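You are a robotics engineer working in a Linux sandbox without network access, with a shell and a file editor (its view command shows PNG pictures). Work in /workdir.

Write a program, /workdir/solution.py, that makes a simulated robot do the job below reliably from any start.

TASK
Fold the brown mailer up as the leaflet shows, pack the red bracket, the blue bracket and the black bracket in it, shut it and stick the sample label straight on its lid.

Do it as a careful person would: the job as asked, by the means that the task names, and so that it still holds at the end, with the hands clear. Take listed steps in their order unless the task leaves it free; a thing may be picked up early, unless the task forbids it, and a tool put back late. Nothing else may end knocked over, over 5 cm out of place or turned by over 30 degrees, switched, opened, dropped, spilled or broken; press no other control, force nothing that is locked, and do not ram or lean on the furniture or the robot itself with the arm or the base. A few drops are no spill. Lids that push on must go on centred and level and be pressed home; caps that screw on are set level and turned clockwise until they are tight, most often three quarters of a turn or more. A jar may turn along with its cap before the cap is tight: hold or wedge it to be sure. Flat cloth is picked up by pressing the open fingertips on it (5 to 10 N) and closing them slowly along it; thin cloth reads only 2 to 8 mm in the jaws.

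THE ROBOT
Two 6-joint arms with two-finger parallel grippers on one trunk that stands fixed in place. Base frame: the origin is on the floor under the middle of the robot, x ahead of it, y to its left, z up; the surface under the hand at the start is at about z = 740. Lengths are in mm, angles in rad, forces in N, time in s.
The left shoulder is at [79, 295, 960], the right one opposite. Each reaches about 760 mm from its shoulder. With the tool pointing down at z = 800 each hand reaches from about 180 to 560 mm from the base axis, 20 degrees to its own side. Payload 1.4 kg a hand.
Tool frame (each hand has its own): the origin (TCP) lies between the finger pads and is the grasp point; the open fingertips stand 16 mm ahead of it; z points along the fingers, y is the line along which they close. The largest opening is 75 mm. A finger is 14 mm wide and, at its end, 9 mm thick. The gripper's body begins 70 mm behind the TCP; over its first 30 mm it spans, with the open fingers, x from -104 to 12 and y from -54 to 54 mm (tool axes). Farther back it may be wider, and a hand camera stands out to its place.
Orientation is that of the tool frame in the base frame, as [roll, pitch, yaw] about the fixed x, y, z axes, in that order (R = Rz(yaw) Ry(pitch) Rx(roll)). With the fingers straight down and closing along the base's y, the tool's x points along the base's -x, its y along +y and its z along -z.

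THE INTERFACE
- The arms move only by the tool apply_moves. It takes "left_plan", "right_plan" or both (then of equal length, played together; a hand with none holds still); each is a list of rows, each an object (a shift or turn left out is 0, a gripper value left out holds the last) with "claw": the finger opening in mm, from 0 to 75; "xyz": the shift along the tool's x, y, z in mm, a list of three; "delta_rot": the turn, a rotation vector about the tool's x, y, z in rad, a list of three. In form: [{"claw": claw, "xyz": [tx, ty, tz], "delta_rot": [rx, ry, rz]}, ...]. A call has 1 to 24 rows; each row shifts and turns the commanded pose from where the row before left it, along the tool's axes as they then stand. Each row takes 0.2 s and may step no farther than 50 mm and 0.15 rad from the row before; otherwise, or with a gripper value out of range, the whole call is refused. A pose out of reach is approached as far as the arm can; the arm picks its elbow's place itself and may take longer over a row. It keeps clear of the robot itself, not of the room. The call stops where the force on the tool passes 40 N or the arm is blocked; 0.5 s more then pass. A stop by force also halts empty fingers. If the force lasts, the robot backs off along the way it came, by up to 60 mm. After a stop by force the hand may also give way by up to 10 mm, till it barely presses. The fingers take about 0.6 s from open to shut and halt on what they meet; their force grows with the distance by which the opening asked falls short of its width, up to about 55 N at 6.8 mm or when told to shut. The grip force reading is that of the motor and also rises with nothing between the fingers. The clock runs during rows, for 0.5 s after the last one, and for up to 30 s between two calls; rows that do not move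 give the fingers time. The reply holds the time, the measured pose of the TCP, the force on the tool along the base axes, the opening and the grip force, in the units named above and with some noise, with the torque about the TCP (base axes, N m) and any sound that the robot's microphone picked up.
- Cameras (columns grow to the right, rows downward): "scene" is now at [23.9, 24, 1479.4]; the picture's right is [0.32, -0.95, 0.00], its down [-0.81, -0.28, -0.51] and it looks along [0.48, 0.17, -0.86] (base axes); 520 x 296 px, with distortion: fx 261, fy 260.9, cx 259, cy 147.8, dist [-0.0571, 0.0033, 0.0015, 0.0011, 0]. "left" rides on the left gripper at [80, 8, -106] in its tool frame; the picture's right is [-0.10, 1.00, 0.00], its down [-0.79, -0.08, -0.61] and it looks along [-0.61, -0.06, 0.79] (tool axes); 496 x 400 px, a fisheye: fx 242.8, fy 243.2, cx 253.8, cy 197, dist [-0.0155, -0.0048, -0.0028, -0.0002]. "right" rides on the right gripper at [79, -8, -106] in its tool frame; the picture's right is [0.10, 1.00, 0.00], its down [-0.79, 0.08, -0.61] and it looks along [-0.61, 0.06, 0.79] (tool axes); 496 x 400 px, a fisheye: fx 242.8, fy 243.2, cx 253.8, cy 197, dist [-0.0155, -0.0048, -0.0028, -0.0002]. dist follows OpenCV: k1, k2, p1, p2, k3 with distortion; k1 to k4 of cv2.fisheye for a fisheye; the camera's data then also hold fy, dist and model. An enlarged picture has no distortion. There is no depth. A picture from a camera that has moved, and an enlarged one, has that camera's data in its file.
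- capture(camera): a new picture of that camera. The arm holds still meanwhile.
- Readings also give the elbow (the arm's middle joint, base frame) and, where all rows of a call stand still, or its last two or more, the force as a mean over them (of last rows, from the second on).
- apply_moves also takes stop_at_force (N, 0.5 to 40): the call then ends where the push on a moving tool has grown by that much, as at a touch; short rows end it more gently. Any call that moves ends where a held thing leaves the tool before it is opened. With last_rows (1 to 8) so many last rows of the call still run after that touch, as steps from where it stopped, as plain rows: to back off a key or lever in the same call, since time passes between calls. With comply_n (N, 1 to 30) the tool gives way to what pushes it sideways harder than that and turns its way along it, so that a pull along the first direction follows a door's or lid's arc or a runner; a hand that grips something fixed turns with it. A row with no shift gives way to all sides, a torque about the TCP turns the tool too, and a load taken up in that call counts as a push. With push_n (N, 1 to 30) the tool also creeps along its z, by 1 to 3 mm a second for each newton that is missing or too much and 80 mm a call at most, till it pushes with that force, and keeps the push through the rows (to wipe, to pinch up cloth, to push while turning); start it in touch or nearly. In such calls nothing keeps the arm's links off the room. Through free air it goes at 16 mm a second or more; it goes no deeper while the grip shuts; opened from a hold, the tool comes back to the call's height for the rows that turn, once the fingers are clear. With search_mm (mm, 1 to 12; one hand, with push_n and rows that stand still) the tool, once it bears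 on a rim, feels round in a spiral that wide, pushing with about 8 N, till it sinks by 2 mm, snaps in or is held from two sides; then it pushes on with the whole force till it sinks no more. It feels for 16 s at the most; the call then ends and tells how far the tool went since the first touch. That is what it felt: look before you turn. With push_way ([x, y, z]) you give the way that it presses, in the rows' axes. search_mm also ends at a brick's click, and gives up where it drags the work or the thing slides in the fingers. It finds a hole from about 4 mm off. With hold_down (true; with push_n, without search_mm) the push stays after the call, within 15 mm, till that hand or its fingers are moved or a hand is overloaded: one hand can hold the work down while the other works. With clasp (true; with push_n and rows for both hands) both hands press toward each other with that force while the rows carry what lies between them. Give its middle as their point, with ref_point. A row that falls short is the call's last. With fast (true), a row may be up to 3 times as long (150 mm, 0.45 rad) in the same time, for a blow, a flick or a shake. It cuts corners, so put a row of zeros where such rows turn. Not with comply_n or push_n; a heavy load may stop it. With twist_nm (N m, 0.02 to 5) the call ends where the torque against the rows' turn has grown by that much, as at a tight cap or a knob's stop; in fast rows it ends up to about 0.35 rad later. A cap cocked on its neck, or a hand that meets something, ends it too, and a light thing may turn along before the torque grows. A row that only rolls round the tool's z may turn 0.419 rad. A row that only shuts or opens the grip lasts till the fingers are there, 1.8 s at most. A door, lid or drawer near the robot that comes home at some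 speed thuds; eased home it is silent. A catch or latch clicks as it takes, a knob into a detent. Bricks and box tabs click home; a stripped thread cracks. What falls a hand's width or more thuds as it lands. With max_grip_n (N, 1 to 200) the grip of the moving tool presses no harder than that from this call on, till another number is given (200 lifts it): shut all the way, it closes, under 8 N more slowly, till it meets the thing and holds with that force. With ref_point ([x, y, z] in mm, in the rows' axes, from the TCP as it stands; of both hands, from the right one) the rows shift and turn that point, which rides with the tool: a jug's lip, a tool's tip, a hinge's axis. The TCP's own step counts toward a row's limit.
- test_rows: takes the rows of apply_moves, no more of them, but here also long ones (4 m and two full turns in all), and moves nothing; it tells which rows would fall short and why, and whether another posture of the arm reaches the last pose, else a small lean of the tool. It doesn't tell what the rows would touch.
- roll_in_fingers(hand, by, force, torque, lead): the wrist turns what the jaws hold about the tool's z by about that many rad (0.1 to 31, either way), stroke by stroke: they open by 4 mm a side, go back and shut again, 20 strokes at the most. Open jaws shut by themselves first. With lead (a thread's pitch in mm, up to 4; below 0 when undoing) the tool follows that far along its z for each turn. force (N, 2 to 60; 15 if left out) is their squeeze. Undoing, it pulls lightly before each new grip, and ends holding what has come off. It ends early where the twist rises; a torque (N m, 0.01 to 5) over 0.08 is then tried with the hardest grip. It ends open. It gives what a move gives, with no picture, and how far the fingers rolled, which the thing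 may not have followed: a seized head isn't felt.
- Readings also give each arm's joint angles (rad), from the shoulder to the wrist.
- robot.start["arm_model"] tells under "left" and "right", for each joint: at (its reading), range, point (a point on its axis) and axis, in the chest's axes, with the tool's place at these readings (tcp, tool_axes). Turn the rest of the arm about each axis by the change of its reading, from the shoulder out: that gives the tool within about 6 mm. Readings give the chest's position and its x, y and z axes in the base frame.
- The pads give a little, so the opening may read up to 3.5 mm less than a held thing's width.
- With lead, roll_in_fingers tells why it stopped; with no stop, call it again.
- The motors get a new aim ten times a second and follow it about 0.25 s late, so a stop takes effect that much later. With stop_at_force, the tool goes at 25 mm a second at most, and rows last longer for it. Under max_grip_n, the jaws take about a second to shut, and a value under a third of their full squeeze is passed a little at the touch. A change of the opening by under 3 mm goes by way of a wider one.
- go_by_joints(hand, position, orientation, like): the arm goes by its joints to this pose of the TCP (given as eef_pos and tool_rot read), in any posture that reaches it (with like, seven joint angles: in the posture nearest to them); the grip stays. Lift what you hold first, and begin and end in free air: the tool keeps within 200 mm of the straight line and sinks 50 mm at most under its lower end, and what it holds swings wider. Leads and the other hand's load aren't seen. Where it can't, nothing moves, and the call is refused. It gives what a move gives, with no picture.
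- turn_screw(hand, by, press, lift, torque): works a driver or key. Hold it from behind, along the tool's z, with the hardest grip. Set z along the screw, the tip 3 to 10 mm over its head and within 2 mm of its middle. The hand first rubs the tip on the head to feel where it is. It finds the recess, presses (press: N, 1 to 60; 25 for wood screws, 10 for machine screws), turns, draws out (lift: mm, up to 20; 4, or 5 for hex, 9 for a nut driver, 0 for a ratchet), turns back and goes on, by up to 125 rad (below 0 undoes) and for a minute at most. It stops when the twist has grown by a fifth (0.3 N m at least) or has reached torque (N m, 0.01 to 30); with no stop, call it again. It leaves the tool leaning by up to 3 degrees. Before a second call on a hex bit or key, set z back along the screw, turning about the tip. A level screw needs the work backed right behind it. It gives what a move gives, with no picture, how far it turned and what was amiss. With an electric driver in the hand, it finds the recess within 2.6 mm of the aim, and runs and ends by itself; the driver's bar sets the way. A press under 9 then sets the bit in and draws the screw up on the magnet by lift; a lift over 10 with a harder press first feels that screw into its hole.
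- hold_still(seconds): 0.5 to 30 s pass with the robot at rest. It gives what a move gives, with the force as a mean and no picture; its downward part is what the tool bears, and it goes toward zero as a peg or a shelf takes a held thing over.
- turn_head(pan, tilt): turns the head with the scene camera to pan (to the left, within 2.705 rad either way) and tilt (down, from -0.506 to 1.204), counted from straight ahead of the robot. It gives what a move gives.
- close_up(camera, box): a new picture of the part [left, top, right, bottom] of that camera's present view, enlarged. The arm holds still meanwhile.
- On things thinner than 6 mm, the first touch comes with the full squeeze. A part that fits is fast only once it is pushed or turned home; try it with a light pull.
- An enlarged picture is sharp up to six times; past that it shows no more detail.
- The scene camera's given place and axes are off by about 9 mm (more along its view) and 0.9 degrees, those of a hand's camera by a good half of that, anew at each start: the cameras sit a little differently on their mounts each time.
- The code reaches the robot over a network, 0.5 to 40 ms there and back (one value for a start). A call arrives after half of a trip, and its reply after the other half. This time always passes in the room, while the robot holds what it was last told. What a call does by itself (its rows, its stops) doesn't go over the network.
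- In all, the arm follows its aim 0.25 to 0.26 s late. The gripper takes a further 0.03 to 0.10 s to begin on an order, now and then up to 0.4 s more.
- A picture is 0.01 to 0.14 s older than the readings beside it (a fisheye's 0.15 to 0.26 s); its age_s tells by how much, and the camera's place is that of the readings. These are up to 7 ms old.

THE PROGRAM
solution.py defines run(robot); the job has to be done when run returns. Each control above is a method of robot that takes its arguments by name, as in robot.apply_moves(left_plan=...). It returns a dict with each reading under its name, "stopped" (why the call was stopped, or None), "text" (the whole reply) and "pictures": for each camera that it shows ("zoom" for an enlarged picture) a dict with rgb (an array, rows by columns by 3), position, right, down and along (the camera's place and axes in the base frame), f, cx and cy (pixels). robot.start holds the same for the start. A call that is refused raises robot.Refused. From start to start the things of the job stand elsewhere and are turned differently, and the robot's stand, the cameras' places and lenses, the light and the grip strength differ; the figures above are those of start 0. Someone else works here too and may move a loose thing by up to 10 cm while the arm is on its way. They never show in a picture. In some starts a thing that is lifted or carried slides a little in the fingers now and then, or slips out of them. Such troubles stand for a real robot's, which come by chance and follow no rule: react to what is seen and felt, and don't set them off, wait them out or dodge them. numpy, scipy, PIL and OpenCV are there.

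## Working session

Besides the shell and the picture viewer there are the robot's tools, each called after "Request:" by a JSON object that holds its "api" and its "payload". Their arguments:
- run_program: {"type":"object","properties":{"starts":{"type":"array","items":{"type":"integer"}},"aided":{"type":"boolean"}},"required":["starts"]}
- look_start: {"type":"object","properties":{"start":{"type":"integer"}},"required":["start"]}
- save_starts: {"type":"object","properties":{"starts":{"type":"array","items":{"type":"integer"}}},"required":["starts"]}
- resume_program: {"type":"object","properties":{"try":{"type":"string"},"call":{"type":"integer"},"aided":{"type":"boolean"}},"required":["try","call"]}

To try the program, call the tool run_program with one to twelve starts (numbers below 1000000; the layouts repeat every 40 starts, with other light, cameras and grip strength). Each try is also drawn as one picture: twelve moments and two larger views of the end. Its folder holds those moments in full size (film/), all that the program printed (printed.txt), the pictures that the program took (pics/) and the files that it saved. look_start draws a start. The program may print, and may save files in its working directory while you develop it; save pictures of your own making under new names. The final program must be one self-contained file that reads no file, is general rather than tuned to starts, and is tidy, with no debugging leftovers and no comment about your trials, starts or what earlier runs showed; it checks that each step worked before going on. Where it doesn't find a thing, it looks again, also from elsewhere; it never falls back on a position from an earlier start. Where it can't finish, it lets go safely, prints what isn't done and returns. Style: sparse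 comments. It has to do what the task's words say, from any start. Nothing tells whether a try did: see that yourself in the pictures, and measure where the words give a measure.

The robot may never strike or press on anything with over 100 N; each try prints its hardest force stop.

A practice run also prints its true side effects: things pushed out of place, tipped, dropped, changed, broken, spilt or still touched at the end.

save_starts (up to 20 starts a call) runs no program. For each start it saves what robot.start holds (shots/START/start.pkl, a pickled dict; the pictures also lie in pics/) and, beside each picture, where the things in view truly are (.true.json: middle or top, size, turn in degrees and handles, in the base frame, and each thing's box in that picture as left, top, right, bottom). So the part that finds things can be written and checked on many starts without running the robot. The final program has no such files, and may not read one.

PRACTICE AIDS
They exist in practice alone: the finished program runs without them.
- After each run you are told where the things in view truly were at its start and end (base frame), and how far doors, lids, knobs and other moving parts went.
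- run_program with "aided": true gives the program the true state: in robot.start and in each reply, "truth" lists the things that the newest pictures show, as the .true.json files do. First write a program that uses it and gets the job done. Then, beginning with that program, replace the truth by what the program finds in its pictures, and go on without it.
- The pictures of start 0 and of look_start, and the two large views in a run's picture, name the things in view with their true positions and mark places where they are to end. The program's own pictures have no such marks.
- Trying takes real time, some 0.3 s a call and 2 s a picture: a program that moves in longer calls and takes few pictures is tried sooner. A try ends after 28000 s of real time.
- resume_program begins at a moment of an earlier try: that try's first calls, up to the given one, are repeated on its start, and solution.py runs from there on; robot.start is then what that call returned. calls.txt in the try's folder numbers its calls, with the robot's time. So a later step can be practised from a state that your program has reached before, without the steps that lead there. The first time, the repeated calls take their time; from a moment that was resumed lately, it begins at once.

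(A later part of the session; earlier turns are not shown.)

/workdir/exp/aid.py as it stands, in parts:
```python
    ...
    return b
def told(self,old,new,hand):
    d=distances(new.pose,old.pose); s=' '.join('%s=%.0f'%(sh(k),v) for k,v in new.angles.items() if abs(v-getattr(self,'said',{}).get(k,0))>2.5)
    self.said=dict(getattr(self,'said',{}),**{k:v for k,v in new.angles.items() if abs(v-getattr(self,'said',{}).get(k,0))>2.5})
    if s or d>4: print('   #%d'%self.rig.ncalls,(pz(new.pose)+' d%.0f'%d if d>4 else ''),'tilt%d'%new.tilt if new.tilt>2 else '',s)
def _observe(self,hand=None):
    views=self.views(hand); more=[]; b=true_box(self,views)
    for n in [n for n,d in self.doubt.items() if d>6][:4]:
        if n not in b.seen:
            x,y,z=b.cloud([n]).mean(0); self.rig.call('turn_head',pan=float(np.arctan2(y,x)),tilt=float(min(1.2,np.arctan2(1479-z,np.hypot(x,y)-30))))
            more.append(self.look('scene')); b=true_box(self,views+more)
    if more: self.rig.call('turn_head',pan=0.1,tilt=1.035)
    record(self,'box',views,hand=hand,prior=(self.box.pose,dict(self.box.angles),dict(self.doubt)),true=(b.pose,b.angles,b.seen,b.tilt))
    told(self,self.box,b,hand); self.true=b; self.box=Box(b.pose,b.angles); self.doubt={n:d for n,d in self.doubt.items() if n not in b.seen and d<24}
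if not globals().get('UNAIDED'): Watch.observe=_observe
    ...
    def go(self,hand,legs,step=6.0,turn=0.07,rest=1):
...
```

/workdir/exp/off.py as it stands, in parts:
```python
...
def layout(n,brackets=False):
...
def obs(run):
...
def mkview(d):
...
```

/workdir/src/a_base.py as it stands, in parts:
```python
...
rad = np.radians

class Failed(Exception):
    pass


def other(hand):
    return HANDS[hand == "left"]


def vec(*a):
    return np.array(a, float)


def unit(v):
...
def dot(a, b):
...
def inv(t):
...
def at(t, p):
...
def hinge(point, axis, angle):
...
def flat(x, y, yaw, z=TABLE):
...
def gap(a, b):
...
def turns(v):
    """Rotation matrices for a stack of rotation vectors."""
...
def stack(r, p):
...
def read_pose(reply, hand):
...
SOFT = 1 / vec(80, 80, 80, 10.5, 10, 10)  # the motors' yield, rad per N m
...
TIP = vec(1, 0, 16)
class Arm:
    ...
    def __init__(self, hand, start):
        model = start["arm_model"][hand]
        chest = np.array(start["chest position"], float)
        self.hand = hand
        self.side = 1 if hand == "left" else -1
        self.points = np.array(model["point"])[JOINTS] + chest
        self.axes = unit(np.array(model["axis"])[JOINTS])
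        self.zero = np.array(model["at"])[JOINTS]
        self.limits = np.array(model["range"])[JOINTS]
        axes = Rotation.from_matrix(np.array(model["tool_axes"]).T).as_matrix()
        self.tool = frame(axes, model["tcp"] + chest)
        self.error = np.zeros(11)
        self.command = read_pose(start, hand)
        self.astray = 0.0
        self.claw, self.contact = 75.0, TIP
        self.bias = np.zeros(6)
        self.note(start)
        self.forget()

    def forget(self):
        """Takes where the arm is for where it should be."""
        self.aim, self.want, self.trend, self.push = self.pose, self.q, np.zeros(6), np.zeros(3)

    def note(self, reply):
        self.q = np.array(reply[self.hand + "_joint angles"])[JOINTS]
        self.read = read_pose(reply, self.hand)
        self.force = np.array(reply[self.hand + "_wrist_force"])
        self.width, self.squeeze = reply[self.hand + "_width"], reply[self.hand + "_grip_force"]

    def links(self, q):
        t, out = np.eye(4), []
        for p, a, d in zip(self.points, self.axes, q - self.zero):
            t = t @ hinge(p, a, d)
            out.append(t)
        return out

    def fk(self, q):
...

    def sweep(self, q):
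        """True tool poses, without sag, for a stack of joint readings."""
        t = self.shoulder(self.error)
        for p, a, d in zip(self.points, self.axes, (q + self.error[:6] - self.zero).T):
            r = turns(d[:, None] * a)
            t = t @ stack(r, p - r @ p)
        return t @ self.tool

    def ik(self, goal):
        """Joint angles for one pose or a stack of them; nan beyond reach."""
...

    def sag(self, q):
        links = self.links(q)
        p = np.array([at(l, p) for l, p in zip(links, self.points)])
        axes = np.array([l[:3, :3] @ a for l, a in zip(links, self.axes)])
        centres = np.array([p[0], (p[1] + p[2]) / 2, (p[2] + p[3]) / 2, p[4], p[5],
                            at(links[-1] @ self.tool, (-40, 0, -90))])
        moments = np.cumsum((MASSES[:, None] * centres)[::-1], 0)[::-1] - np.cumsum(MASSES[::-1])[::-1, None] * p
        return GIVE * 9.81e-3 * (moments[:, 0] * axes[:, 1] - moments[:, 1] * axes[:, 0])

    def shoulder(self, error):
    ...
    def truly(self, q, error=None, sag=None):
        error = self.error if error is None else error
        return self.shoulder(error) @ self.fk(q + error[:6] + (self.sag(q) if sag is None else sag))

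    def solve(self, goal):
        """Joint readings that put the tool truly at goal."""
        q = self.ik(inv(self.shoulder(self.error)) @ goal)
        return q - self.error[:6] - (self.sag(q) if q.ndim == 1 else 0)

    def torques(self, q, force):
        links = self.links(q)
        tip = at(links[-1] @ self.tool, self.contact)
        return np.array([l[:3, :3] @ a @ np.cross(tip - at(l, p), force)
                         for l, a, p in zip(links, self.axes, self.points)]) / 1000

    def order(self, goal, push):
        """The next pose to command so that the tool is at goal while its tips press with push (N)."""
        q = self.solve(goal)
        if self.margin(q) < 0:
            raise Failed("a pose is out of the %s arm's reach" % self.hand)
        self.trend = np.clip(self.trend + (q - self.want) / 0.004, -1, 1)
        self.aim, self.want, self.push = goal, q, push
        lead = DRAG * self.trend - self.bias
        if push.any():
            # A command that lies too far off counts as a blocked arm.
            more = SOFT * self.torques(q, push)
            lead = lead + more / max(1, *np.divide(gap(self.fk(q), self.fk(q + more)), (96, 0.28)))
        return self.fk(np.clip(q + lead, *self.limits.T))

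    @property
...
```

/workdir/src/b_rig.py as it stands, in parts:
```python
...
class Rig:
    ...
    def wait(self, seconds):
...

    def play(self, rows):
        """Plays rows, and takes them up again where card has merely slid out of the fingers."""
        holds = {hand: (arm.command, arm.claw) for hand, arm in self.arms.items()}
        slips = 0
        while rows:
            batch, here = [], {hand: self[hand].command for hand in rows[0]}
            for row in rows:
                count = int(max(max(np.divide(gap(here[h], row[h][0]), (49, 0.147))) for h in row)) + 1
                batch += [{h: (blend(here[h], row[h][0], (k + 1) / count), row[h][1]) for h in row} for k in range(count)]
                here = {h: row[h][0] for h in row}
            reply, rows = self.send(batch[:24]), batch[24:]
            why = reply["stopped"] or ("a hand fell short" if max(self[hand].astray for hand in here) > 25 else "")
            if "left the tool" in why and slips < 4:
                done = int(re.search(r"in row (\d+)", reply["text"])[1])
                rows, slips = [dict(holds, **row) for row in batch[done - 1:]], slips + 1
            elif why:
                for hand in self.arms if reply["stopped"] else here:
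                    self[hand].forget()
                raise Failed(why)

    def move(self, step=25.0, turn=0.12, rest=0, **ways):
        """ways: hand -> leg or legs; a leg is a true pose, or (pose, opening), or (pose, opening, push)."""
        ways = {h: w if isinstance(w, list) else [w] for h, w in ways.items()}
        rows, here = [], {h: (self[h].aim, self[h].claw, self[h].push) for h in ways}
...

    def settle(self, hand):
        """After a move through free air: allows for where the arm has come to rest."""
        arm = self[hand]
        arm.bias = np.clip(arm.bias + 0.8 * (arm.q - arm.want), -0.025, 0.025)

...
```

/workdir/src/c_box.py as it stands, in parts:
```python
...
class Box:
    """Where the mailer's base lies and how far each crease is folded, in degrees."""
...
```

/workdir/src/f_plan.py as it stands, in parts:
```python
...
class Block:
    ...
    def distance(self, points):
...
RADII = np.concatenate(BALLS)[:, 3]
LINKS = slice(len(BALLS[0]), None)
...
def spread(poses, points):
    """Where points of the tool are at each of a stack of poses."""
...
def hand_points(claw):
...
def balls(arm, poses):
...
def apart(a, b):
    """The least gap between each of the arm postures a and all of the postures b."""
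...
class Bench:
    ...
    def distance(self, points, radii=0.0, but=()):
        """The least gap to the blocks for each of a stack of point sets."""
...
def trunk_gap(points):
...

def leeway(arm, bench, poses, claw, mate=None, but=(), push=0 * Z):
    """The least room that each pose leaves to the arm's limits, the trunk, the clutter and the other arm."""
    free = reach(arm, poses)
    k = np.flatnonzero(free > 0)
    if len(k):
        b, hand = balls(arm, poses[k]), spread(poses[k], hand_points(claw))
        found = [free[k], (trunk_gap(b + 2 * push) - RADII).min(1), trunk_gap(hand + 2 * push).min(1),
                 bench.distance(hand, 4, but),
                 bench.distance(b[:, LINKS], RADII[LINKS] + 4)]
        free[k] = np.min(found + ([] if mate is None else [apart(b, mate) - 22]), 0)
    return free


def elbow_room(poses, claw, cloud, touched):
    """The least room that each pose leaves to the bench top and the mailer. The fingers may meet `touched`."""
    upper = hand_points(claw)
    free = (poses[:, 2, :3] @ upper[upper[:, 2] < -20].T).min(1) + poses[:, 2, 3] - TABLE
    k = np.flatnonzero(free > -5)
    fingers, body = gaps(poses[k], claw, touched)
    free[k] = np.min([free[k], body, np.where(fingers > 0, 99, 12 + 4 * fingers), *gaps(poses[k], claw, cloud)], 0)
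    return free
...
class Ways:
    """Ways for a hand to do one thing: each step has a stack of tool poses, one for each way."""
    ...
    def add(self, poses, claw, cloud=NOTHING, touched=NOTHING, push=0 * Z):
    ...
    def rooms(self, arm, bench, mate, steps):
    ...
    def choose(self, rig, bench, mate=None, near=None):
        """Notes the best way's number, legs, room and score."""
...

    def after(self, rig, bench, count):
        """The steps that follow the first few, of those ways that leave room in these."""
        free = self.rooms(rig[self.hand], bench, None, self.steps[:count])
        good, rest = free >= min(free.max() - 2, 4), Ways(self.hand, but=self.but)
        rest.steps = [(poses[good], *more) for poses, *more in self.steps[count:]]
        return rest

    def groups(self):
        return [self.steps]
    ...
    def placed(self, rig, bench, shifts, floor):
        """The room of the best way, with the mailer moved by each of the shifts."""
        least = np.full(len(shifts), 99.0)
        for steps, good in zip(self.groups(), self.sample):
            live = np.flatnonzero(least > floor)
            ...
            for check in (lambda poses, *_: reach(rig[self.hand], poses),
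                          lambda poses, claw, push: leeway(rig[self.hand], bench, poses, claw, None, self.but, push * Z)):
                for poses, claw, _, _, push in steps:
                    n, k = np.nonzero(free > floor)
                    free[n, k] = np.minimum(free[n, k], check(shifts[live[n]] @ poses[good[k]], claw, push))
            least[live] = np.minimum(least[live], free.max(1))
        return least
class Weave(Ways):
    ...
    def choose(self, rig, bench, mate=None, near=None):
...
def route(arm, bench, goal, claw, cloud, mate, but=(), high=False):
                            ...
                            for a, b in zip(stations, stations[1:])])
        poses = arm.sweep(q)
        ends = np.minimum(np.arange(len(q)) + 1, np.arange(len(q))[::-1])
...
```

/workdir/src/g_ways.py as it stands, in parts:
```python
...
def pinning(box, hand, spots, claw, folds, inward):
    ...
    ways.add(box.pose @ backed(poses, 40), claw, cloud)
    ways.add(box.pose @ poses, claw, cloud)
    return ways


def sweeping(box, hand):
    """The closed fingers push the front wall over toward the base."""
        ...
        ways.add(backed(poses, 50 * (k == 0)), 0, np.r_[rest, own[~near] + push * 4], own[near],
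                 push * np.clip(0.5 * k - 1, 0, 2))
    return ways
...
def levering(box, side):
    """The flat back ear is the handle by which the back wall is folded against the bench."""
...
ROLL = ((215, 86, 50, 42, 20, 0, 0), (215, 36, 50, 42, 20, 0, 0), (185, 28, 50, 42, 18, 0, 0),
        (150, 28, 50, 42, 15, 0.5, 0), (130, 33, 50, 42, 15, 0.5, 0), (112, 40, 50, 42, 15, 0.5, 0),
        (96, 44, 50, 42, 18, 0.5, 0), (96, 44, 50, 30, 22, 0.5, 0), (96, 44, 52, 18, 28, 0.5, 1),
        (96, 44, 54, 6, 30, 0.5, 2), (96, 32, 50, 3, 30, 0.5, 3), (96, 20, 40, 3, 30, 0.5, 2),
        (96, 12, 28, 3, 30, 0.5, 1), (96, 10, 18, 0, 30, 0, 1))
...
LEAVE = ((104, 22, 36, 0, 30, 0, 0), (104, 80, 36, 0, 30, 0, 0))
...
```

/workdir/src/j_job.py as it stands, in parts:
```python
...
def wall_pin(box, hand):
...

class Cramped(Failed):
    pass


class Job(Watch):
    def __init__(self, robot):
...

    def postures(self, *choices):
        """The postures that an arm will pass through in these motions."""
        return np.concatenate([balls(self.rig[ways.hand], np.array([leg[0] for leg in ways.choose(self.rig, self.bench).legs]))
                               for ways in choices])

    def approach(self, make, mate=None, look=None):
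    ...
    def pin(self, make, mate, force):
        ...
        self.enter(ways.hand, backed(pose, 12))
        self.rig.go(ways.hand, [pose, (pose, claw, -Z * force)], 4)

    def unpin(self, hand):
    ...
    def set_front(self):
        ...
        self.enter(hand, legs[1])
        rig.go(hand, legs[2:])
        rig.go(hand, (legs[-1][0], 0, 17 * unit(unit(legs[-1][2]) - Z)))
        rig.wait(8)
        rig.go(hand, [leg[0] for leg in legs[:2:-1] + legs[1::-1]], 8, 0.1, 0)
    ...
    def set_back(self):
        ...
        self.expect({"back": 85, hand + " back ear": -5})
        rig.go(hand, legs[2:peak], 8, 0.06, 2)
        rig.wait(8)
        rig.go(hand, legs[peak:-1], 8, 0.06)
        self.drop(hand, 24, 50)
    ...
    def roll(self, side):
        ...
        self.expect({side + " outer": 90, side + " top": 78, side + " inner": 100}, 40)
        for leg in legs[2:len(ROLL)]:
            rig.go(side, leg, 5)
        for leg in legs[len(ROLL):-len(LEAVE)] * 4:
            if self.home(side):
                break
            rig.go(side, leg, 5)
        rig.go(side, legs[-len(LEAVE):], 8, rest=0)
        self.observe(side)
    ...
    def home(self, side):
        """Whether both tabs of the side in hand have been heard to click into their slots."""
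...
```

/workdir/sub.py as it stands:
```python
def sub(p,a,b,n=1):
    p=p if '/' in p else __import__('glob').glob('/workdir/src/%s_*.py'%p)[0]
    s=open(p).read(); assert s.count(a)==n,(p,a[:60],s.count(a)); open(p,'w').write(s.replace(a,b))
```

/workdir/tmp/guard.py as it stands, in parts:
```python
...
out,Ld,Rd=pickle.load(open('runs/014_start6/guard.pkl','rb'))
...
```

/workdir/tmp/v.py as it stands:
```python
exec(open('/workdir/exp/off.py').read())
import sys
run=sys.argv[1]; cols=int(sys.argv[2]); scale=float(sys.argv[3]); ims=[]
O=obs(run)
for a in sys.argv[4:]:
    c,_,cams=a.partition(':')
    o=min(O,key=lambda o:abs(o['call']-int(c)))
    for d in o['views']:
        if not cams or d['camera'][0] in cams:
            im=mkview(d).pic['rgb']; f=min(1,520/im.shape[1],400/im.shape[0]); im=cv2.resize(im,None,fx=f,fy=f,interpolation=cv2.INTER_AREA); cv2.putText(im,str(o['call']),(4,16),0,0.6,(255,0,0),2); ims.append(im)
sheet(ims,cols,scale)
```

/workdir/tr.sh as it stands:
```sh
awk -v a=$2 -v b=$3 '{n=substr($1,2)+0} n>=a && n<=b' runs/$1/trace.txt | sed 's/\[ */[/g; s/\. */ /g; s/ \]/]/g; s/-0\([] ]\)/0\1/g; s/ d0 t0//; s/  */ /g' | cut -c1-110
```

```bash
cd /workdir && cat runs/124_start6/printed.txt | cut -c1-170; tail -2 runs/124_start6/calls.txt | cut -c1-200; ls runs/124_start6/pics | wc -l; ls -la --time-style=full-iso runs/124_start6/printed.txt runs/124_start4/printed.txt runs/124_start38/printed.txt runs/123_start12/printed.txt
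```

```text
gauge [1.82 1.06 0.  ] 0.4
lift_front #80 107s
   #102   front=8
lift_front #102 135s
   #130   front=20
lift_front #130 168s
   place (400 180 -120) 34 ['14'] 4s
   #150 (424 166 -120) d28  front=47
set_front #153 211s
   place stay 12 [] 2s
   #176 (428 164 -121) d5  front=85 lfe=-4 rfe=-4
set_back #176 265s
   place (440 180 -130) 16 [] 1s
   #222 (438 183 -130) d5  back=85 rbe=-5
close_side #222 334s
   place (400 130 -90) 17 ['11', '17'] 21s
   #228   lbe=-7
   #248   back=81
   #265   front=82 rfe=79 rbe=-10
   #270   rw=-8
   #278   rbe=90
   #291   ro=3 rt=54
   #294   ro=-0
   #305   ro=38 rt=31
  [322] stopped in row 2 (right hand): the held thing left the tool
  [355] stopped in row 3 (right hand): the held thing left the tool
   #374   ro=55 rt=45 ri=65
close_side #374 606s
   place (440 130 -90) 45 ['15', '45'] 21s
   #377   back=83 ro=90 rt=77 ri=102 rfe=90
  [417] stopped in row 5 (right hand): the force on the tool passed its limit at 40 N (the readings are from after the stop)
While trying to close the sides: stopped in row 5 (right hand): the force on the tool passed its limit at 40 N (the readings are from after the stop); the commanded pose 
   withdraw #417
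   #433 (447 128 -94) d13  
close_side #433 712s
   place stay 43 ['18', '43'] 10s
   #506   ro=55 rt=45 ri=65
close_side #506 835s
   place stay 43 ['18', '43'] 13s
   #509   ri=102
   #515   rt=78
  [562] heard: click, click
   #569   ro=90
close_side #569 952s
   place stay 18 [] 5s
   pin right room 1
   #587   lfe=78
   tuck_ear left room 3
   #598   lbe=80
   #611   lid=-4 lo=3 lt=44 li=3
   #628   lo=40 lt=35 li=-1
   #631   lo=35
  [645] stopped in row 2 (left hand): the held thing left the tool
  [649] stopped in row 5 (left hand): the force on the tool passed its limit at 40 N (the readings are from after the stop)
While trying to close the sides: stopped in row 5 (left hand): the force on the tool passed its limit at 40 N (the readings are from after the stop); the commanded pose i
   withdraw #649
   #667 (457 122 -93) d9  lo=90 lt=74 li=105 lfe=90 lbe=90
close_side #667 1147s
   place stay 29 [] 1s
   pin right room 3
  [693] stopped in row 3 (left hand): the held thing left the tool
  [695] heard: click, click
   #703 (463 119 -88) d12  lid=-1 lt=79 li=100
pack #703 1204s
   place (380 -45 -100) 31 ['13'] 6s
   no blue bracket in right
   no blue bracket in scene
   no blue bracket in scene
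While trying to pack the brackets: the blue bracket isn't to be seen
   withdraw #721
pack #736 1245s
735 1288.2 s capture
736 1289.4 s turn_head
396
-rw-r--r-- 1 agent agent  233 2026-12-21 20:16:29.850918149 +0000 runs/123_start12/printed.txt
-rw-r--r-- 1 agent agent  929 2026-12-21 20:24:41.979226582 +0000 runs/124_start38/printed.txt
-rw-r--r-- 1 agent agent 1954 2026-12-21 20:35:46.699254442 +0000 runs/124_start4/printed.txt
-rw-r--r-- 1 agent agent 2568 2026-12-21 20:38:02.043853922 +0000 runs/124_start6/printed.txt
```

```bash
cd /workdir && for d in runs/113_* runs/114_* runs/115_* runs/126_*; do echo $d $(stat -c %y $d/printed.txt | cut -c12-19) $(tail -1 $d/calls.txt | cut -c1-30) $(ls $d/pics | wc -l) $(tail -1 $d/printed.txt | cut -c1-60); done; cat runs/126_start6/printed.txt | cut -c1-150; cat runs/124_start4/printed.txt | cut -c1-150
```

```text
runs/113_start6 18:56:15 707 1067.4 s capture 28 end #707 [-373. -218. 207.] w0 g42 (384 -36 -106 t0) li
runs/114_start0 19:25:21 65 54.4 s go_by_joints 54 STATE cal 65
runs/114_start1 19:25:05 62 52.1 s go_by_joints 52 STATE cal 63
runs/114_start11 19:24:53 56 48.9 s go_by_joints 48 STATE cal 59
runs/114_start19 19:25:23 62 53.0 s go_by_joints 52 STATE cal 63
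runs/114_start3 19:24:54 59 48.3 s go_by_joints 50 STATE cal 61
runs/114_start39 19:25:05 62 52.6 s go_by_joints 52 STATE cal 63
runs/115_start12 19:43:53 170 252.3 s capture 128 lift_front #170 246s
runs/115_start2 19:43:10 155 203.2 s capture 128 lift_front #155 203s
runs/115_start6 19:48:01 227 375.4 s apply_moves 182 TypeError: 'NoneType' object is not subscriptable
runs/126_start38 21:06:46 460 806.7 s turn_head 304 set_front #460 826s
runs/126_start4 21:17:04 724 1453.2 s turn_head 478 close_side #724 1444s
runs/126_start6 21:01:35 309 490.4 s turn_head 222 close_side #309 516s
gauge [2.18 1.08 0.  ] 0.3
lift_front #80 125s
   #102   front=8
lift_front #102 161s
   #131   front=19
lift_front #131 204s
   place (420 230 -120) 19 ['12'] 4s
   #149 (442 215 -121) d27  front=49
set_front #152 255s
   place (420 205 -120) 16 [] 9s
   #170 (419 214 -120) d9  
   #195   front=86 lfe=-8 rfe=-8
set_back #195 356s
   place (400 255 -110) 16 [] 1s
  [229] stopped in row 12 (right hand): the arm was blocked
While trying to set the back wall upright: stopped in row 12 (right hand): the arm was blocked; the commanded pose is now the measured one
   withdraw #229
   #238 (385 240 -111) d19  front=80 back=73 lfe=-6 lbe=-4 rbe=-5 rw=-4
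set_back #238 425s
   place (400 230 -110) 15 [] 2s
   #241   rfe=-6
   #255   rbe=-10
   set_back right room -2
  [261] stopped in row 10 (right hand): the arm was blocked
While trying to set the back wall upright: stopped in row 10 (right hand): the arm was blocked; the commanded pose is now the measured one
   withdraw #261
   #269 (297 252 -121) d107  back=76 rbe=-5
set_back #269 468s
   place (360 255 -100) 14 [] 1s
   #286   rbe=-10
   set_back right room 0
  [292] stopped in row 10 (right hand): the arm was blocked
While trying to set the back wall upright: stopped in row 10 (right hand): the arm was blocked; the commanded pose is now the measured one
   withdraw #292
  [296] heard: thud
   #309 (163 213 -61) d224 tilt71 back=85 rbe=-5
close_side #309 516s
gauge [-4.17 -6.13  0.  ] -0.7
lift_front #80 109s
   #100   front=6
lift_front #100 137s
   #127 (464 245 -94) d4  front=10
lift_front #127 169s
   #153   front=19
lift_front #153 200s
   place (440 330 -140) 38 ['20'] 3s
  [161] stopped in row 5 (right hand): the held thing left the tool
   #174 (452 281 -116) d9  front=48
set_front #177 240s
   place stay 12 [] 2s
   #199 (486 266 -128) d49  
set_front #199 291s
   place (460 255 -130) 24 [] 8s
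   #217 (455 261 -131) d8  front=44
   #241 (462 257 -133) d10  front=85
set_back #241 381s
   place (440 330 -140) 20 [] 1s
   #286   back=85 rbe=-11 rw=-9
close_side #286 454s
   place (460 205 -90) 17 ['17', '-18'] 27s
   #289   lbe=-10
   #303   back=82
   #317   front=82 lfe=84
   tuck_ear left room 1
   #328   lbe=87
   #341   lo=3 lt=48 li=3
   #358   lo=40 lt=30 li=-2
  [380] stopped in row 3 (left hand): the held thing left the tool
  [385] heard: click, click
   #392 (464 200 -89) d8  lo=90 lt=80 li=100 lfe=89 lbe=90
close_side #392 689s
   blue bracket in right off [0. 5.] -1.0
   place (380 205 -90) 9 [] 79s
   #434 (377 209 -90) d5  
   pin left room -2
   #440 (369 218 -96) d20  
  [445] right hand out of reach: row 7 (row 7: the arm would meet the robot's body; short by 5.0 mm and 0.0 rad)
While trying to close the sides: a hand fell short
   withdraw #445
   #462 (369 225 -98) d9  
close_side #462 848s
   place (360 230 -90) 24 [] 10s
   pin left room -3
   #488 (357 233 -92) d7  
   #499   rfe=81
   tuck_ear right room 4
   #510   rbe=93
   #523   ro=3
   #526   ro=0
   #536   ro=3
   #539   ro=0
While trying to close the sides: the fingers missed the inner wall
   withdraw #543
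   #559 (353 242 -93) d10  
close_side #559 1040s
   place stay 18 [] 1s
   pin left room -4
   #568 (355 222 -91) d20  
   #578   ro=3
   #581   ro=0
   #591   ro=3
   #594   ro=0
While trying to close the sides: the fingers missed the inner wall
   withdraw #598
close_side #613 1109s
```

```bash
cd /workdir && python3 tmp/v.py 124_start6 4 0.9 130:sl 150:sl 222:sr 265:sr 305:sr 569:sl && python3 -c "
exec(open('exp/off.py').read())
for r in ('124_start6','124_start4','124_start38','126_start6','126_start4','126_start38'):
    O=obs(r); print(r,len(O),[o['views'][0]['pic'].get('f') for o in O[6:8]],mkview(O[8]['views'][0]).pic['rgb'].shape)
"
```

```text
124_start6 69 [np.float64(241.0234645821724), np.float64(910.6438885247823)] (296, 520, 3)
124_start4 74 [np.float64(206.58424798598858), np.float64(903.8809343039123)] (296, 520, 3)
124_start38 31 [np.float64(219.15691448709876), np.float64(978.7007414081397)] (296, 520, 3)
126_start6 35 [np.float64(241.00093878206738), np.float64(910.5587807024574)] (296, 520, 3)
126_start4 86 [np.float64(206.598180346344), np.float64(890.1686814053344)] (296, 520, 3)
126_start38 47 [np.float64(219.1326910997321), np.float64(963.8836590701915)] (296, 520, 3)
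```

View /workdir/tmp/m.png

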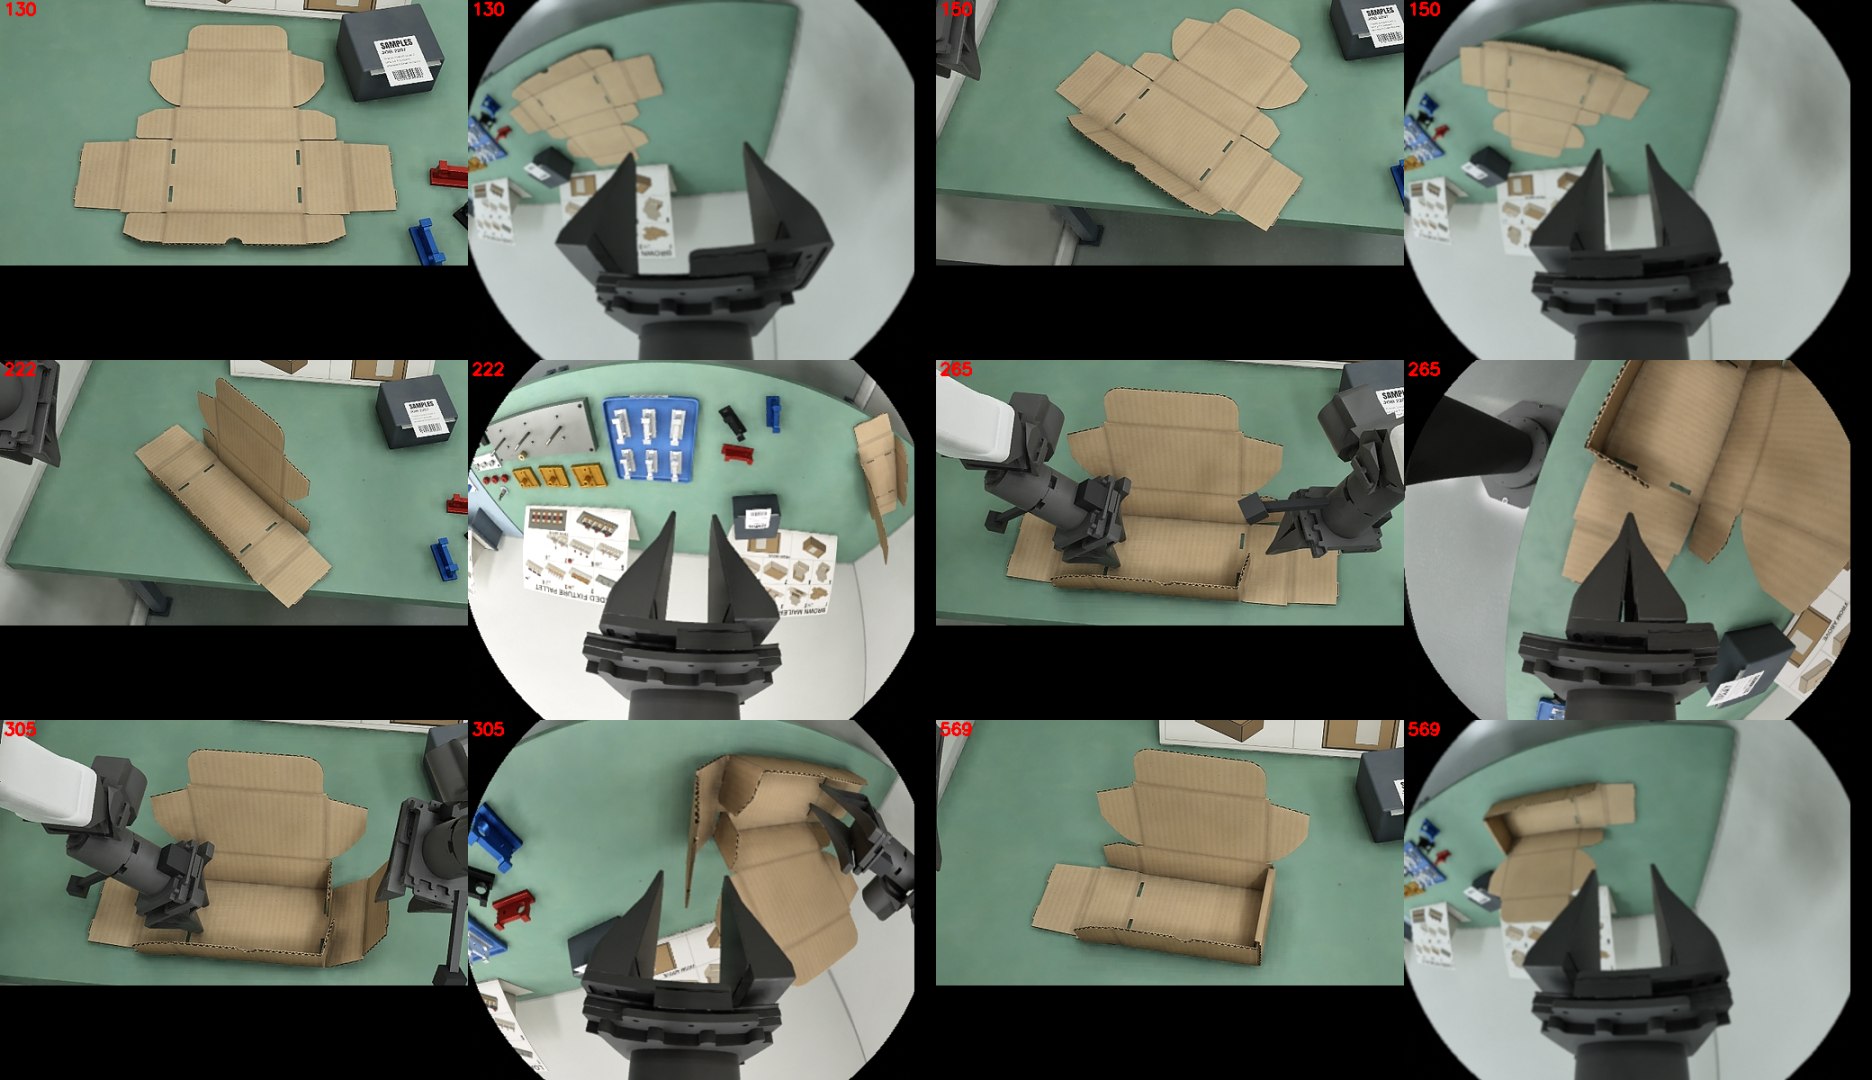

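```bash
cd /workdir && bash tr.sh 126_start6 205 232; echo; bash tr.sh 124_start6 200 222; echo; bash tr.sh 124_start4 268 286; grep -h -B1 -A1 "blocked" runs/*/printed.txt | cut -c1-200 | head -40
```

```text
#205 m l [-30 -61 85] err [-2 1 1] [0 0 0] w26 2/26 g0 F6 
#214 m l [-27 -62 39] err [1 -2 -1] [0 0 0] w26 2/26 g0 F1 
#215 m l [-27 -62 37] err [1 -1 -2] [0 0 0] w26 2/26 g0 F2 
#216 g l [-26 -61 37] err [2 -1 -3] [0 0 0] w2 2/0 g54 F2 
#217 m l [-46 -52 94] err [-2 1 1] [1 0 -1] w2 2/0 g54 F3 
#221 m r [120 95 6] err [1 -1 -2] [0 0 0] w60 1/60 g0 F1 
#222 m r [118 97 5] err [0 1 -3] [0 0 0] w60 1/60 g0 F4 
#223 g r [118 97 5] err [-1 1 -3] [0 0 0] w1 7/0 g54 F4 
#224 g l [-29 -59 41] err [-1 1 1] [0 0 -1] w30 3/30 g0 F1 
#225 m l [-27 -63 95] err [1 2 0] [0 0 -1] w30 3/30 g0 F6 

 #201 m r [119 96 8] err [1 0 0] [0 0 0] w59 9/60 g0 F3 front=84
 #202 m r [117 97 9] err [-2 1 2] [0 1 0] w59 9/60 g0 F5 front=84
 #203 g r [117 96 7] err [-2 0 -1] [0 0 0] w1 9/0 g54 F1 front=84
 #204 g l [-29 -62 39] err [-1 -1 -1] [0 1 0] w30 4/30 g0 F3 front=84
 #205 m l [-29 -66 91] err [-1 0 -3] [0 0 -1] w30 4/30 g0 F3 front=84
 #209 m r [112 23 33] err [-3 -8 -2] [-3 2 0] w2 0/0 g54 F9 front=84
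 #210 w r [112 23 33] err [-3 -8 -3] [-3 2 0] w1 9/0 g54 F8 front=84
 #211 m r [117 63 43] err [-2 -2 2] [0 1 0] w1 9/0 g54 F4 front=84
 #212 g r [116 63 43] err [-3 -2 3] [0 1 0] w23 5/24 g0 F2 front=84
 #213 m r [158 72 69] err [-2 -1 2] [0 0 0] w23 5/24 g0 F3 front=84

 #268 m r [118 96 7] err [-1 0 -1] [0 0 0] w60 4/60 g0 F4 front=85
 #269 g r [118 97 6] err [-1 1 -1] [0 0 0] w1 6/0 g60 F3 front=85
 #270 g l [-29 -60 40] err [-1 0 0] [0 0 0] w30 5/30 g0 F2 front=85
 #271 m l [-7 -64 89] err [0 0 -1] [0 0 0] w30 5/30 g0 F3 front=85
 #275 m r [117 23 30] err [2 -8 -5] [-3 1 0] w1 6/0 g60 F11 front=85
 #276 w r [117 24 30] err [2 -7 -6] [-2 0 0] w1 6/0 g60 F10 front=85
 #277 m r [118 64 42] err [-1 0 2] [0 0 0] w1 6/0 g60 F2 front=85
 #278 g r [119 64 41] err [1 -1 1] [0 0 0] w23 5/24 g0 F3 front=85
 #279 m r [161 74 65] err [1 0 -1] [0 0 0] w23 5/24 g0 F6 front=85
  [62] stopped in row 11 (right hand): the arm was blocked (hand on something outside); the commanded pose is now the measured one ['stopped in row 11 (right hand): the arm was blocked (hand on someth
pin [ 2.8  1.5 -0.2] [3.1 3.6 1.8] 1.1
--
       [ 2.  1. 15.] [-1.  2.  3.]
  [231] stopped in row 5 (left hand): the arm was blocked (hand on something outside); the commanded pose is now the measured one ['stopped in row 5 (left hand): the arm was blocked (hand on something
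 -45,20 #232 [-45. -16.  31.] w0 g42 (499 53 -88 t0) front=149 lfe=-43 rfe=-43
--
floor 26.0 [53.]
  [252] stopped in row 4 (right hand): the arm was blocked; the commanded pose is now the measured one ['stopped in row 4 (right hand): the arm was blocked; the commanded pose is now the measured one'
 152    #253 [111.  18.  48.] w1 g54 (465 219 -122 t7) front=81 back=142 rbe=-28 rw=-22
--
left wing (30, 20, 1) 16.058063507080078
  [514] the left forearm leant on something, up to 31 N | stopped in row 18 (left hand): the arm was blocked
 w20    #519 [-130.    8.  121.] w50 g0 (442 168 -97 t2) front=84 back=84 tuck=12 lo=90 lt=80 li=99 lfe=89 lbe=89 ro=90 rt=78 ri=101 rfe=90 rbe=90
--
   #117   front=5
  [141] stopped in row 2 (left hand): the arm was blocked (hand on something outside)
While trying to raise the front wall: stopped in row 2 (left hand): the arm was blocked (hand on something outside); the commanded pose is now the measured one
   withdraw #141
--
   place (400 255 -110) 16 [] 1s
  [229] stopped in row 12 (right hand): the arm was blocked
While trying to set the back wall upright: stopped in row 12 (right hand): the arm was blocked; the commanded pose is now the measured one
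   withdraw #229
--
   set_back right room -2
  [261] stopped in row 10 (right hand): the arm was blocked
While trying to set the back wall upright: stopped in row 10 (right hand): the arm was blocked; the commanded pose is now the measured one
   withdraw #261
--
   set_back right room 0
  [292] stopped in row 10 (right hand): the arm was blocked
While trying to set the back wall upright: stopped in row 10 (right hand): the arm was blocked; the commanded pose is now the measured one
   withdraw #292
```

```bash
cd /workdir && cat > tmp/t1.py <<'E'
exec(open('/workdir/exp/off.py').read())
rig,b,box,B,lab=layout(6)
b.blocks={}
for P in [(438,183,-130),(440,330,-140),(400,255,-110),(400,230,-110),(360,255,-100),(440,180,-140),(440,180,-150),(480,200,-130),(400,150,-130),(400,200,-140),(440,100,-120)]:
    bx=Box(flat(P[0],P[1],rad(P[2])),{'front':84})
    w=levering(bx,'right').choose(rig,b); arm=rig['right']
    k=np.argmin([l[2][2] for l in w.legs]); pose,_,push=w.legs[k]; q=arm.solve(pose)
    if not np.isfinite(q).all(): print(P,'no'); continue
    more=SOFT*arm.torques(q,push); print(P,'room %.0f'%w.room,w.way,np.array(gap(arm.fk(q),arm.fk(q+more))),more, q)
for P in [(424,166,-120),(455,261,-131),(400,205,-130),(419,214,-120),(440,180,-130),(440,180,-140),(480,200,-130),(440,100,-120)]:
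    bx=Box(flat(P[0],P[1],rad(P[2])),{'front':50})
    w=sweeping(bx,'left').choose(rig,b); arm=rig['left']; pose,_,push=w.legs[-1]; push=17*unit(unit(push)-Z); q=arm.solve(pose)
    more=SOFT*arm.torques(q,push); mate=balls(arm,np.array([l[0] for l in w.legs]+[arm.fk(q+more)]))
    p=wall_pin(bx,'right').choose(rig,b,mate); q2=rig['right'].solve(p.legs[1][0]); m2=SOFT*rig['right'].torques(q2,-18*Z)
    print(P,'room %.0f'%w.room,np.array(gap(arm.fk(q),arm.fk(q+more))),'pin %.0f'%p.room,at(inv(bx.pose)@p.legs[1][0],TIP).round(),np.array(gap(rig['right'].fk(q2),rig['right'].fk(q2+m2))))
E
python3 tmp/t1.py
```

```text
(438, 183, -130) room 6 2 [101.33   0.32] [ 0.    0.08  0.05  0.19 -0.09  0.04] [ 1.04  0.7   2.04 -0.41  1.91 -0.97]
(440, 330, -140) room -16 2 [108.55   0.29] [ 0.    0.1   0.06  0.13 -0.13  0.04] [ 1.24  1.21  0.94  0.32  2.16 -0.66]
(400, 255, -110) room 7 2 [124.2    0.37] [ 0.    0.09  0.06  0.23 -0.05  0.04] [ 1.02  0.76  1.92 -0.4   1.64 -1.23]
(400, 230, -110) room 7 2 [121.24   0.37] [ 0.    0.08  0.05  0.23 -0.04  0.04] [ 0.99  0.72  2.02 -0.46  1.61 -1.25]
(360, 255, -100) room -5 1 [128.73   0.4 ] [0.   0.08 0.06 0.24 0.   0.04] [ 0.95  0.72  2.03 -0.49  1.33 -1.39]
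(440, 180, -140) room -16 2 [89.3   0.28] [ 0.    0.08  0.05  0.15 -0.11  0.04] [ 1.12  0.74  1.93 -0.25  2.08 -0.77]
(440, 180, -150) room -99 1 [86.81  0.27] [ 0.    0.08  0.05  0.14 -0.12  0.04] [ 1.18  0.76  1.9  -0.25  2.16 -0.62]
(480, 200, -130) room 7 2 [111.76   0.33] [ 0.    0.08  0.05  0.2  -0.08  0.04] [ 0.98  0.79  1.86 -0.33  1.86 -1.02]
(400, 150, -130) room -24 2 [90.53  0.3 ] [ 0.    0.07  0.04  0.18 -0.09  0.04] [ 1.09  0.6   2.26 -0.51  1.94 -0.93]
(400, 200, -140) room -30 2 [83.3   0.26] [ 0.    0.07  0.04  0.13 -0.13  0.04] [ 1.23  0.75  1.9  -0.18  2.15 -0.67]
(440, 100, -120) room -99 1 [112.64   0.37] [ 0.    0.07  0.05  0.24 -0.01  0.04] [ 0.72  0.55  2.42 -0.73  1.42 -1.31]
(424, 166, -120) room 8 [32.5  0.1] pin 11 [80. 25.  7.] [106.38   0.31]
(455, 261, -131) room 18 [42.45  0.11] pin 3 [80. 25.  7.] [143.07   0.39]
(400, 205, -130) room 9 [35.48  0.13] pin 6 [40. 25.  7.] [131.77   0.38]
(419, 214, -120) room 8 [29.75  0.09] pin 11 [80. 25.  7.] [117.9    0.33]
(440, 180, -130) room 9 [43.    0.14] pin 11 [40. 25.  7.] [129.44   0.37]
(440, 180, -140) room 9 [42.68  0.13] pin 11 [40. 25.  7.] [125.15   0.35]
(480, 200, -130) room 9 [48.93  0.14] pin 14 [80. 25.  6.] [123.44   0.34]
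(440, 100, -120) room 8 [53.75  0.18] pin 11 [40. 25.  7.] [104.59   0.29]
```

```bash
cd /workdir && cp -r src keep/src_126 && cat > tmp/ed.py <<'E'
from sub import sub
sub('a','''class Failed(Exception):
    pass
''','''class Failed(Exception):
    pass


class Stopped(Failed):
    """The arm met more resistance than the robot allows."""


class Cramped(Failed):
    """There is no room for a motion."""
''')
sub('j','''class Cramped(Failed):
    pass


''','')
sub('a','''        self.zero = np.array''','''        self.twists = [np.r_[np.c_[np.cross(np.eye(3), a), np.cross(p, a)], np.zeros((1, 4))]
                       for p, a in zip(self.points, self.axes)]
        self.zero = np.array''')
sub('a','''        self.note(start)
        self.forget()
''','''        self.want = self.push = np.zeros(6)
        self.note(start)
        self.forget()
''')
sub('a','''        self.aim, self.want, self.trend, self.push = self.pose, self.q, np.zeros(6), np.zeros(3)
''','''        self.aim, self.want, self.push = self.pose, self.q, np.zeros(3)
        self.trend = self.lag = np.zeros(6)
''')
sub('a','''        self.read = read_pose(reply, self.hand)
''','''        self.lag = (self.want - self.q) * self.push.any()
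        self.read = read_pose(reply, self.hand)
''')
sub('a','''        t, out = np.eye(4), []
        for p, a, d in zip(self.points, self.axes, q - self.zero):
            t = t @ hinge(p, a, d)
            out.append(t)
        return out
''','''        t, out = np.eye(4), []
        for twist, d in zip(self.twists, (q - self.zero).T[..., None, None]):
            t = t @ (np.eye(4) + np.sin(d) * twist + (1 - np.cos(d)) * (twist @ twist))
            out.append(t)
        return out
''')
sub('a','''    def sweep(self, q):
        """True tool poses, without sag, for a stack of joint readings."""
        t = self.shoulder(self.error)
        for p, a, d in zip(self.points, self.axes, (q + self.error[:6] - self.zero).T):
            r = turns(d[:, None] * a)
            t = t @ stack(r, p - r @ p)
        return t @ self.tool

''','')
sub('a','''        return self.shoulder(error) @ self.fk(q + error[:6] + (self.sag(q) if sag is None else sag))
''','''        return self.shoulder(error) @ self.fk(q + error[:6] + (self.sag(q) if sag is None else sag))
''')
sub('a','''    def sag(self, q):
        links''','''    def sag(self, q):
        """The joints' unread bending under the arm's weight; left out for a stack of postures."""
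        if q.ndim > 1:
            return 0
        links''')
sub('a','''        return q - self.error[:6] - (self.sag(q) if q.ndim == 1 else 0)

    def torques(self, q, force):
        links = self.links(q)
        tip = at(links[-1] @ self.tool, self.contact)
        return np.array([l[:3, :3] @ a @ np.cross(tip - at(l, p), force)
                         for l, a, p in zip(links, self.axes, self.points)]) / 1000
''','''        return q - self.error[:6] - self.sag(q)

    def strain(self, q, force):
        """How far the command has to lead each joint for the tips to press with a force."""
        links = self.links(q)
        tip = links[-1] @ self.tool @ np.r_[self.contact, 1]
        return SOFT / 1000 * np.stack([dot(l[..., :3, :3] @ a, np.cross((tip - l @ np.r_[p, 1])[..., :3], force))
                                       for l, a, p in zip(links, self.axes, self.points)], -1)

    def stretch(self, a, b):
        """The gap between two postures. Much beyond 1, the robot takes the arm for blocked."""
        d = self.fk(a) - self.fk(b)
        return np.maximum(np.linalg.norm(d[..., :3, 3], axis=-1) / 96, np.linalg.norm(d[..., :3, :3], axis=(-2, -1)) / 0.395)
''')
sub('a','''            # A command that lies too far off counts as a blocked arm.
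            more = SOFT * self.torques(q, push)
            lead = lead + more / max(1, *np.divide(gap(self.fk(q), self.fk(q + more)), (96, 0.28)))
        return self.fk(np.clip(q + lead, *self.limits.T))
''','''            more = self.strain(q, push)
            full = self.stretch(q, q + more)
            lagging = max(self.stretch(q - self.lag, q + more) - full, 0)
            lead = lead + more * min(1, np.clip(1.13 - lagging, 0.5, 1) / full)
        return self.fk(np.clip(q + lead, self.limits[:, 0] + 0.015, self.limits[:, 1] - 0.015))
''')
sub('f','poses = arm.sweep(q)','poses = arm.truly(q)')
sub('b','''            elif why:
                for hand in self.arms if reply["stopped"] else here:
                    self[hand].forget()
                raise Failed(why)
''','''            elif why:
                for hand in here:
                    self[hand].forget()
                idle = {hand: hold for hand, hold in holds.items() if hand not in moving}
                if reply["stopped"] and idle:
                    self.play([idle])
                raise (Stopped if reply["stopped"] else Failed)(why)
''')
sub('b','''                for hand in here:
                    self[hand].forget()
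                idle''','''                for hand in moving:
                    self[hand].forget()
                idle''')
sub('b','''        slips = 0
''','''        moving, slips = list(rows[0]), 0
''')
sub('b','''                if reply["stopped"] and idle:
                    self.play([idle])
''','''                if reply["stopped"] and idle and restore:
                    self.play([idle], False)
''')
sub('b','''    def play(self, rows):
        """Plays rows, and takes them up again where card has merely slid out of the fingers."""''','''    def play(self, rows, restore=True):
        """Plays rows, and takes them up again where card has merely slid out of the fingers.
        Any stop relaxes both arms, so an idle hand has its push restored."""''')
sub('b','''    def settle(self, hand):''','''    def strive(self, hand, legs, *pace, **more):
        """As go, for legs that bear on something. Tells whether the arm got through."""
        try:
            self.go(hand, legs, *pace, **more)
        except Stopped:
            return False
        return True

    def press(self, hand, leg, *pace, **more):
        """A leg that ends in a hard push; if that stops the arm, it is tried more gently."""
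        pose, claw, push = leg
        if not any(self.strive(hand, (pose, claw, push * share), *pace, **more) for share in (1, 0.7, 0.45)):
            raise Stopped("the %s arm is held up" % hand)

    def settle(self, hand):''')
sub('f','''        b, hand = balls(arm, poses[k]), spread(poses[k], hand_points(claw))
        found = [free[k], (trunk_gap(b + 2 * push) - RADII).min(1), trunk_gap(hand + 2 * push).min(1),
                 bench.distance(hand, 4, but),
                 bench.distance(b[:, LINKS], RADII[LINKS] + 4)]
        free[k] = np.min(found + ([] if mate is None else [apart(b, mate) - 22]), 0)
    return free
''','''        b, hand = balls(arm, poses[k]), spread(poses[k], hand_points(claw))
        found = [free[k], bench.distance(hand, 4, but), bench.distance(b[:, LINKS], RADII[LINKS] + 4)]
        postures = [(b, hand)]
        if np.abs(push).max() > 3:
            q = arm.solve(poses[k])
            more = arm.strain(q, np.broadcast_to(push, (len(poses), 3))[k])
            stretch = arm.stretch(q, q + more)
            told = arm.truly(q + more / np.maximum(stretch, 1)[:, None])
            found.append(125 - 100 * stretch)
            postures.append((balls(arm, told), spread(told, hand_points(claw))))
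        for b, hand in postures:
            found += [(trunk_gap(b) - RADII).min(1), trunk_gap(hand).min(1)] + ([] if mate is None else [apart(b, mate) - 22])
        free[k] = np.nan_to_num(np.min(found, 0), nan=-99)
    return free
''')
sub('f','''None, self.but, push * Z)):''','''None, self.but, push)):''')
sub('f','''check(shifts[live[n]] @ poses[good[k]], claw, push))''','''check(shifts[live[n]] @ poses[good[k]], claw,
                                                              shifts[live[n], :3, :3] @ push))''')
sub('f','''    def after(self, rig, bench, count):
        """The steps that follow the first few, of those ways that leave room in these."""
        free = self.rooms(rig[self.hand], bench, None, self.steps[:count])
        good, rest = free >= min(free.max() - 2, 4), Ways(self.hand, but=self.but)
        rest.steps = [(poses[good], *more) for poses, *more in self.steps[count:]]
        return rest

''','')
sub('g','''    ways.add(box.pose @ poses, claw, cloud)
    return ways


def sweeping''','''    ways.add(box.pose @ poses, claw, cloud, push=-14 * Z)
    return ways


def sweeping''')
sub('g','''                 push * np.clip(0.5 * k - 1, 0, 2))''','''                 17 * unit(push - Z) if angle == 147 else push * np.clip(0.5 * k - 1, 0, 2))''')
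sub('j','''        rig.go(hand, legs[2:])
        rig.go(hand, (legs[-1][0], 0, 17 * unit(unit(legs[-1][2]) - Z)))
        rig.wait(8)''','''        rig.go(hand, legs[2:-1] + [(legs[-1][0], 0, legs[-2][2])])
        rig.press(hand, legs[-1])
        rig.wait(8)''')
sub('j','''    def postures(self, *choices):
        """The postures that an arm will pass through in these motions."""
        return np.concatenate([balls(self.rig[ways.hand], np.array([leg[0] for leg in ways.choose(self.rig, self.bench).legs]))
                               for ways in choices])
''','''    def postures(self, ways):
        """The postures that an arm will pass through, or be told to, in a motion."""
        arm = self.rig[ways.hand]
        poses, _, pushes = map(np.array, zip(*ways.choose(self.rig, self.bench).legs))
        return balls(arm, np.r_[poses, told(arm, poses, pushes)[0]])
''')
sub('f','''            q = arm.solve(poses[k])
            more = arm.strain(q, np.broadcast_to(push, (len(poses), 3))[k])
            stretch = arm.stretch(q, q + more)
            told = arm.truly(q + more / np.maximum(stretch, 1)[:, None])
            found.append(125 - 100 * stretch)
            postures.append((balls(arm, told), spread(told, hand_points(claw))))
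''','''            orders, stretch = told(arm, poses[k], np.broadcast_to(push, (len(poses), 3))[k])
            found.append(125 - 100 * stretch)
            postures.append((balls(arm, orders), spread(orders, hand_points(claw))))
''')
sub('f','''def leeway(arm,''','''def told(arm, poses, pushes):
    """Where the arm has to be told to go to press at these poses, and how far that stretches it."""
    q = np.nan_to_num(arm.solve(poses))
    more = arm.strain(q, pushes)
    stretch = arm.stretch(q, q + more)
    return arm.truly(q + more / np.maximum(stretch, 1)[:, None]), stretch


def leeway(arm,''')
sub('j','''        self.rig.go(ways.hand, [pose, (pose, claw, -Z * force)], 4)
''','''        self.rig.go(ways.hand, pose, 4, rest=0)
        self.rig.press(ways.hand, (pose, claw, -Z * force))
''')
sub('j','''        rig.go(hand, legs[2:peak], 8, 0.06, 2)
        rig.wait(8)
''','''        rig.go(hand, legs[2:peak - 3], 8, 0.06, 0)
        for leg in legs[peak - 3:peak]:
            rig.press(hand, leg, 8, 0.06)
        rig.wait(8)
''')
sub('j','''        for leg in legs[2:len(ROLL)]:
            rig.go(side, leg, 5)
        for leg in legs[len(ROLL):-len(LEAVE)] * 4:
            if self.home(side):
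                break
            rig.go(side, leg, 5)
''','''        for leg in legs[2:len(ROLL)] + legs[len(ROLL):-len(LEAVE)] * 2:
            if self.home(side) or not rig.strive(side, leg, 5):
                break
''')
E
python3 tmp/ed.py && sed -i 's/^def told(self,old/def telling(self,old/; s/    told(self,self.box,b,hand)/    telling(self,self.box,b,hand)/' exp/aid.py && python3 - <<'E'
exec(open('/workdir/exp/off.py').read())
rig,b,box,B,lab=layout(6); a=rig['left']
print(a.fk(a.q)[:3,3],a.read[:3,3], a.fk(np.array([a.q,a.q+.1]))[:,:3,3])
q=a.q+.1; t=np.eye(4)
for p,ax,d in zip(a.points,a.axes,q-a.zero): t=t@hinge(p,ax,d)
print((t@a.tool)[:3,3], a.strain(q,-18*Z), a.strain(np.array([q,q]),np.array([-18*Z,X])))
E
```

```text
[273.41  24.87 955.99] [273.6  24.3 955.7] [[273.41  24.87 955.99]
 [225.83  53.16 910.25]]
[225.83  53.16 910.25] [ 0.    0.06  0.03 -0.17  0.03  0.02] [[ 0.    0.06  0.03 -0.17  0.03  0.02]
 [-0.   -0.   -0.   -0.01  0.01 -0.  ]]
```

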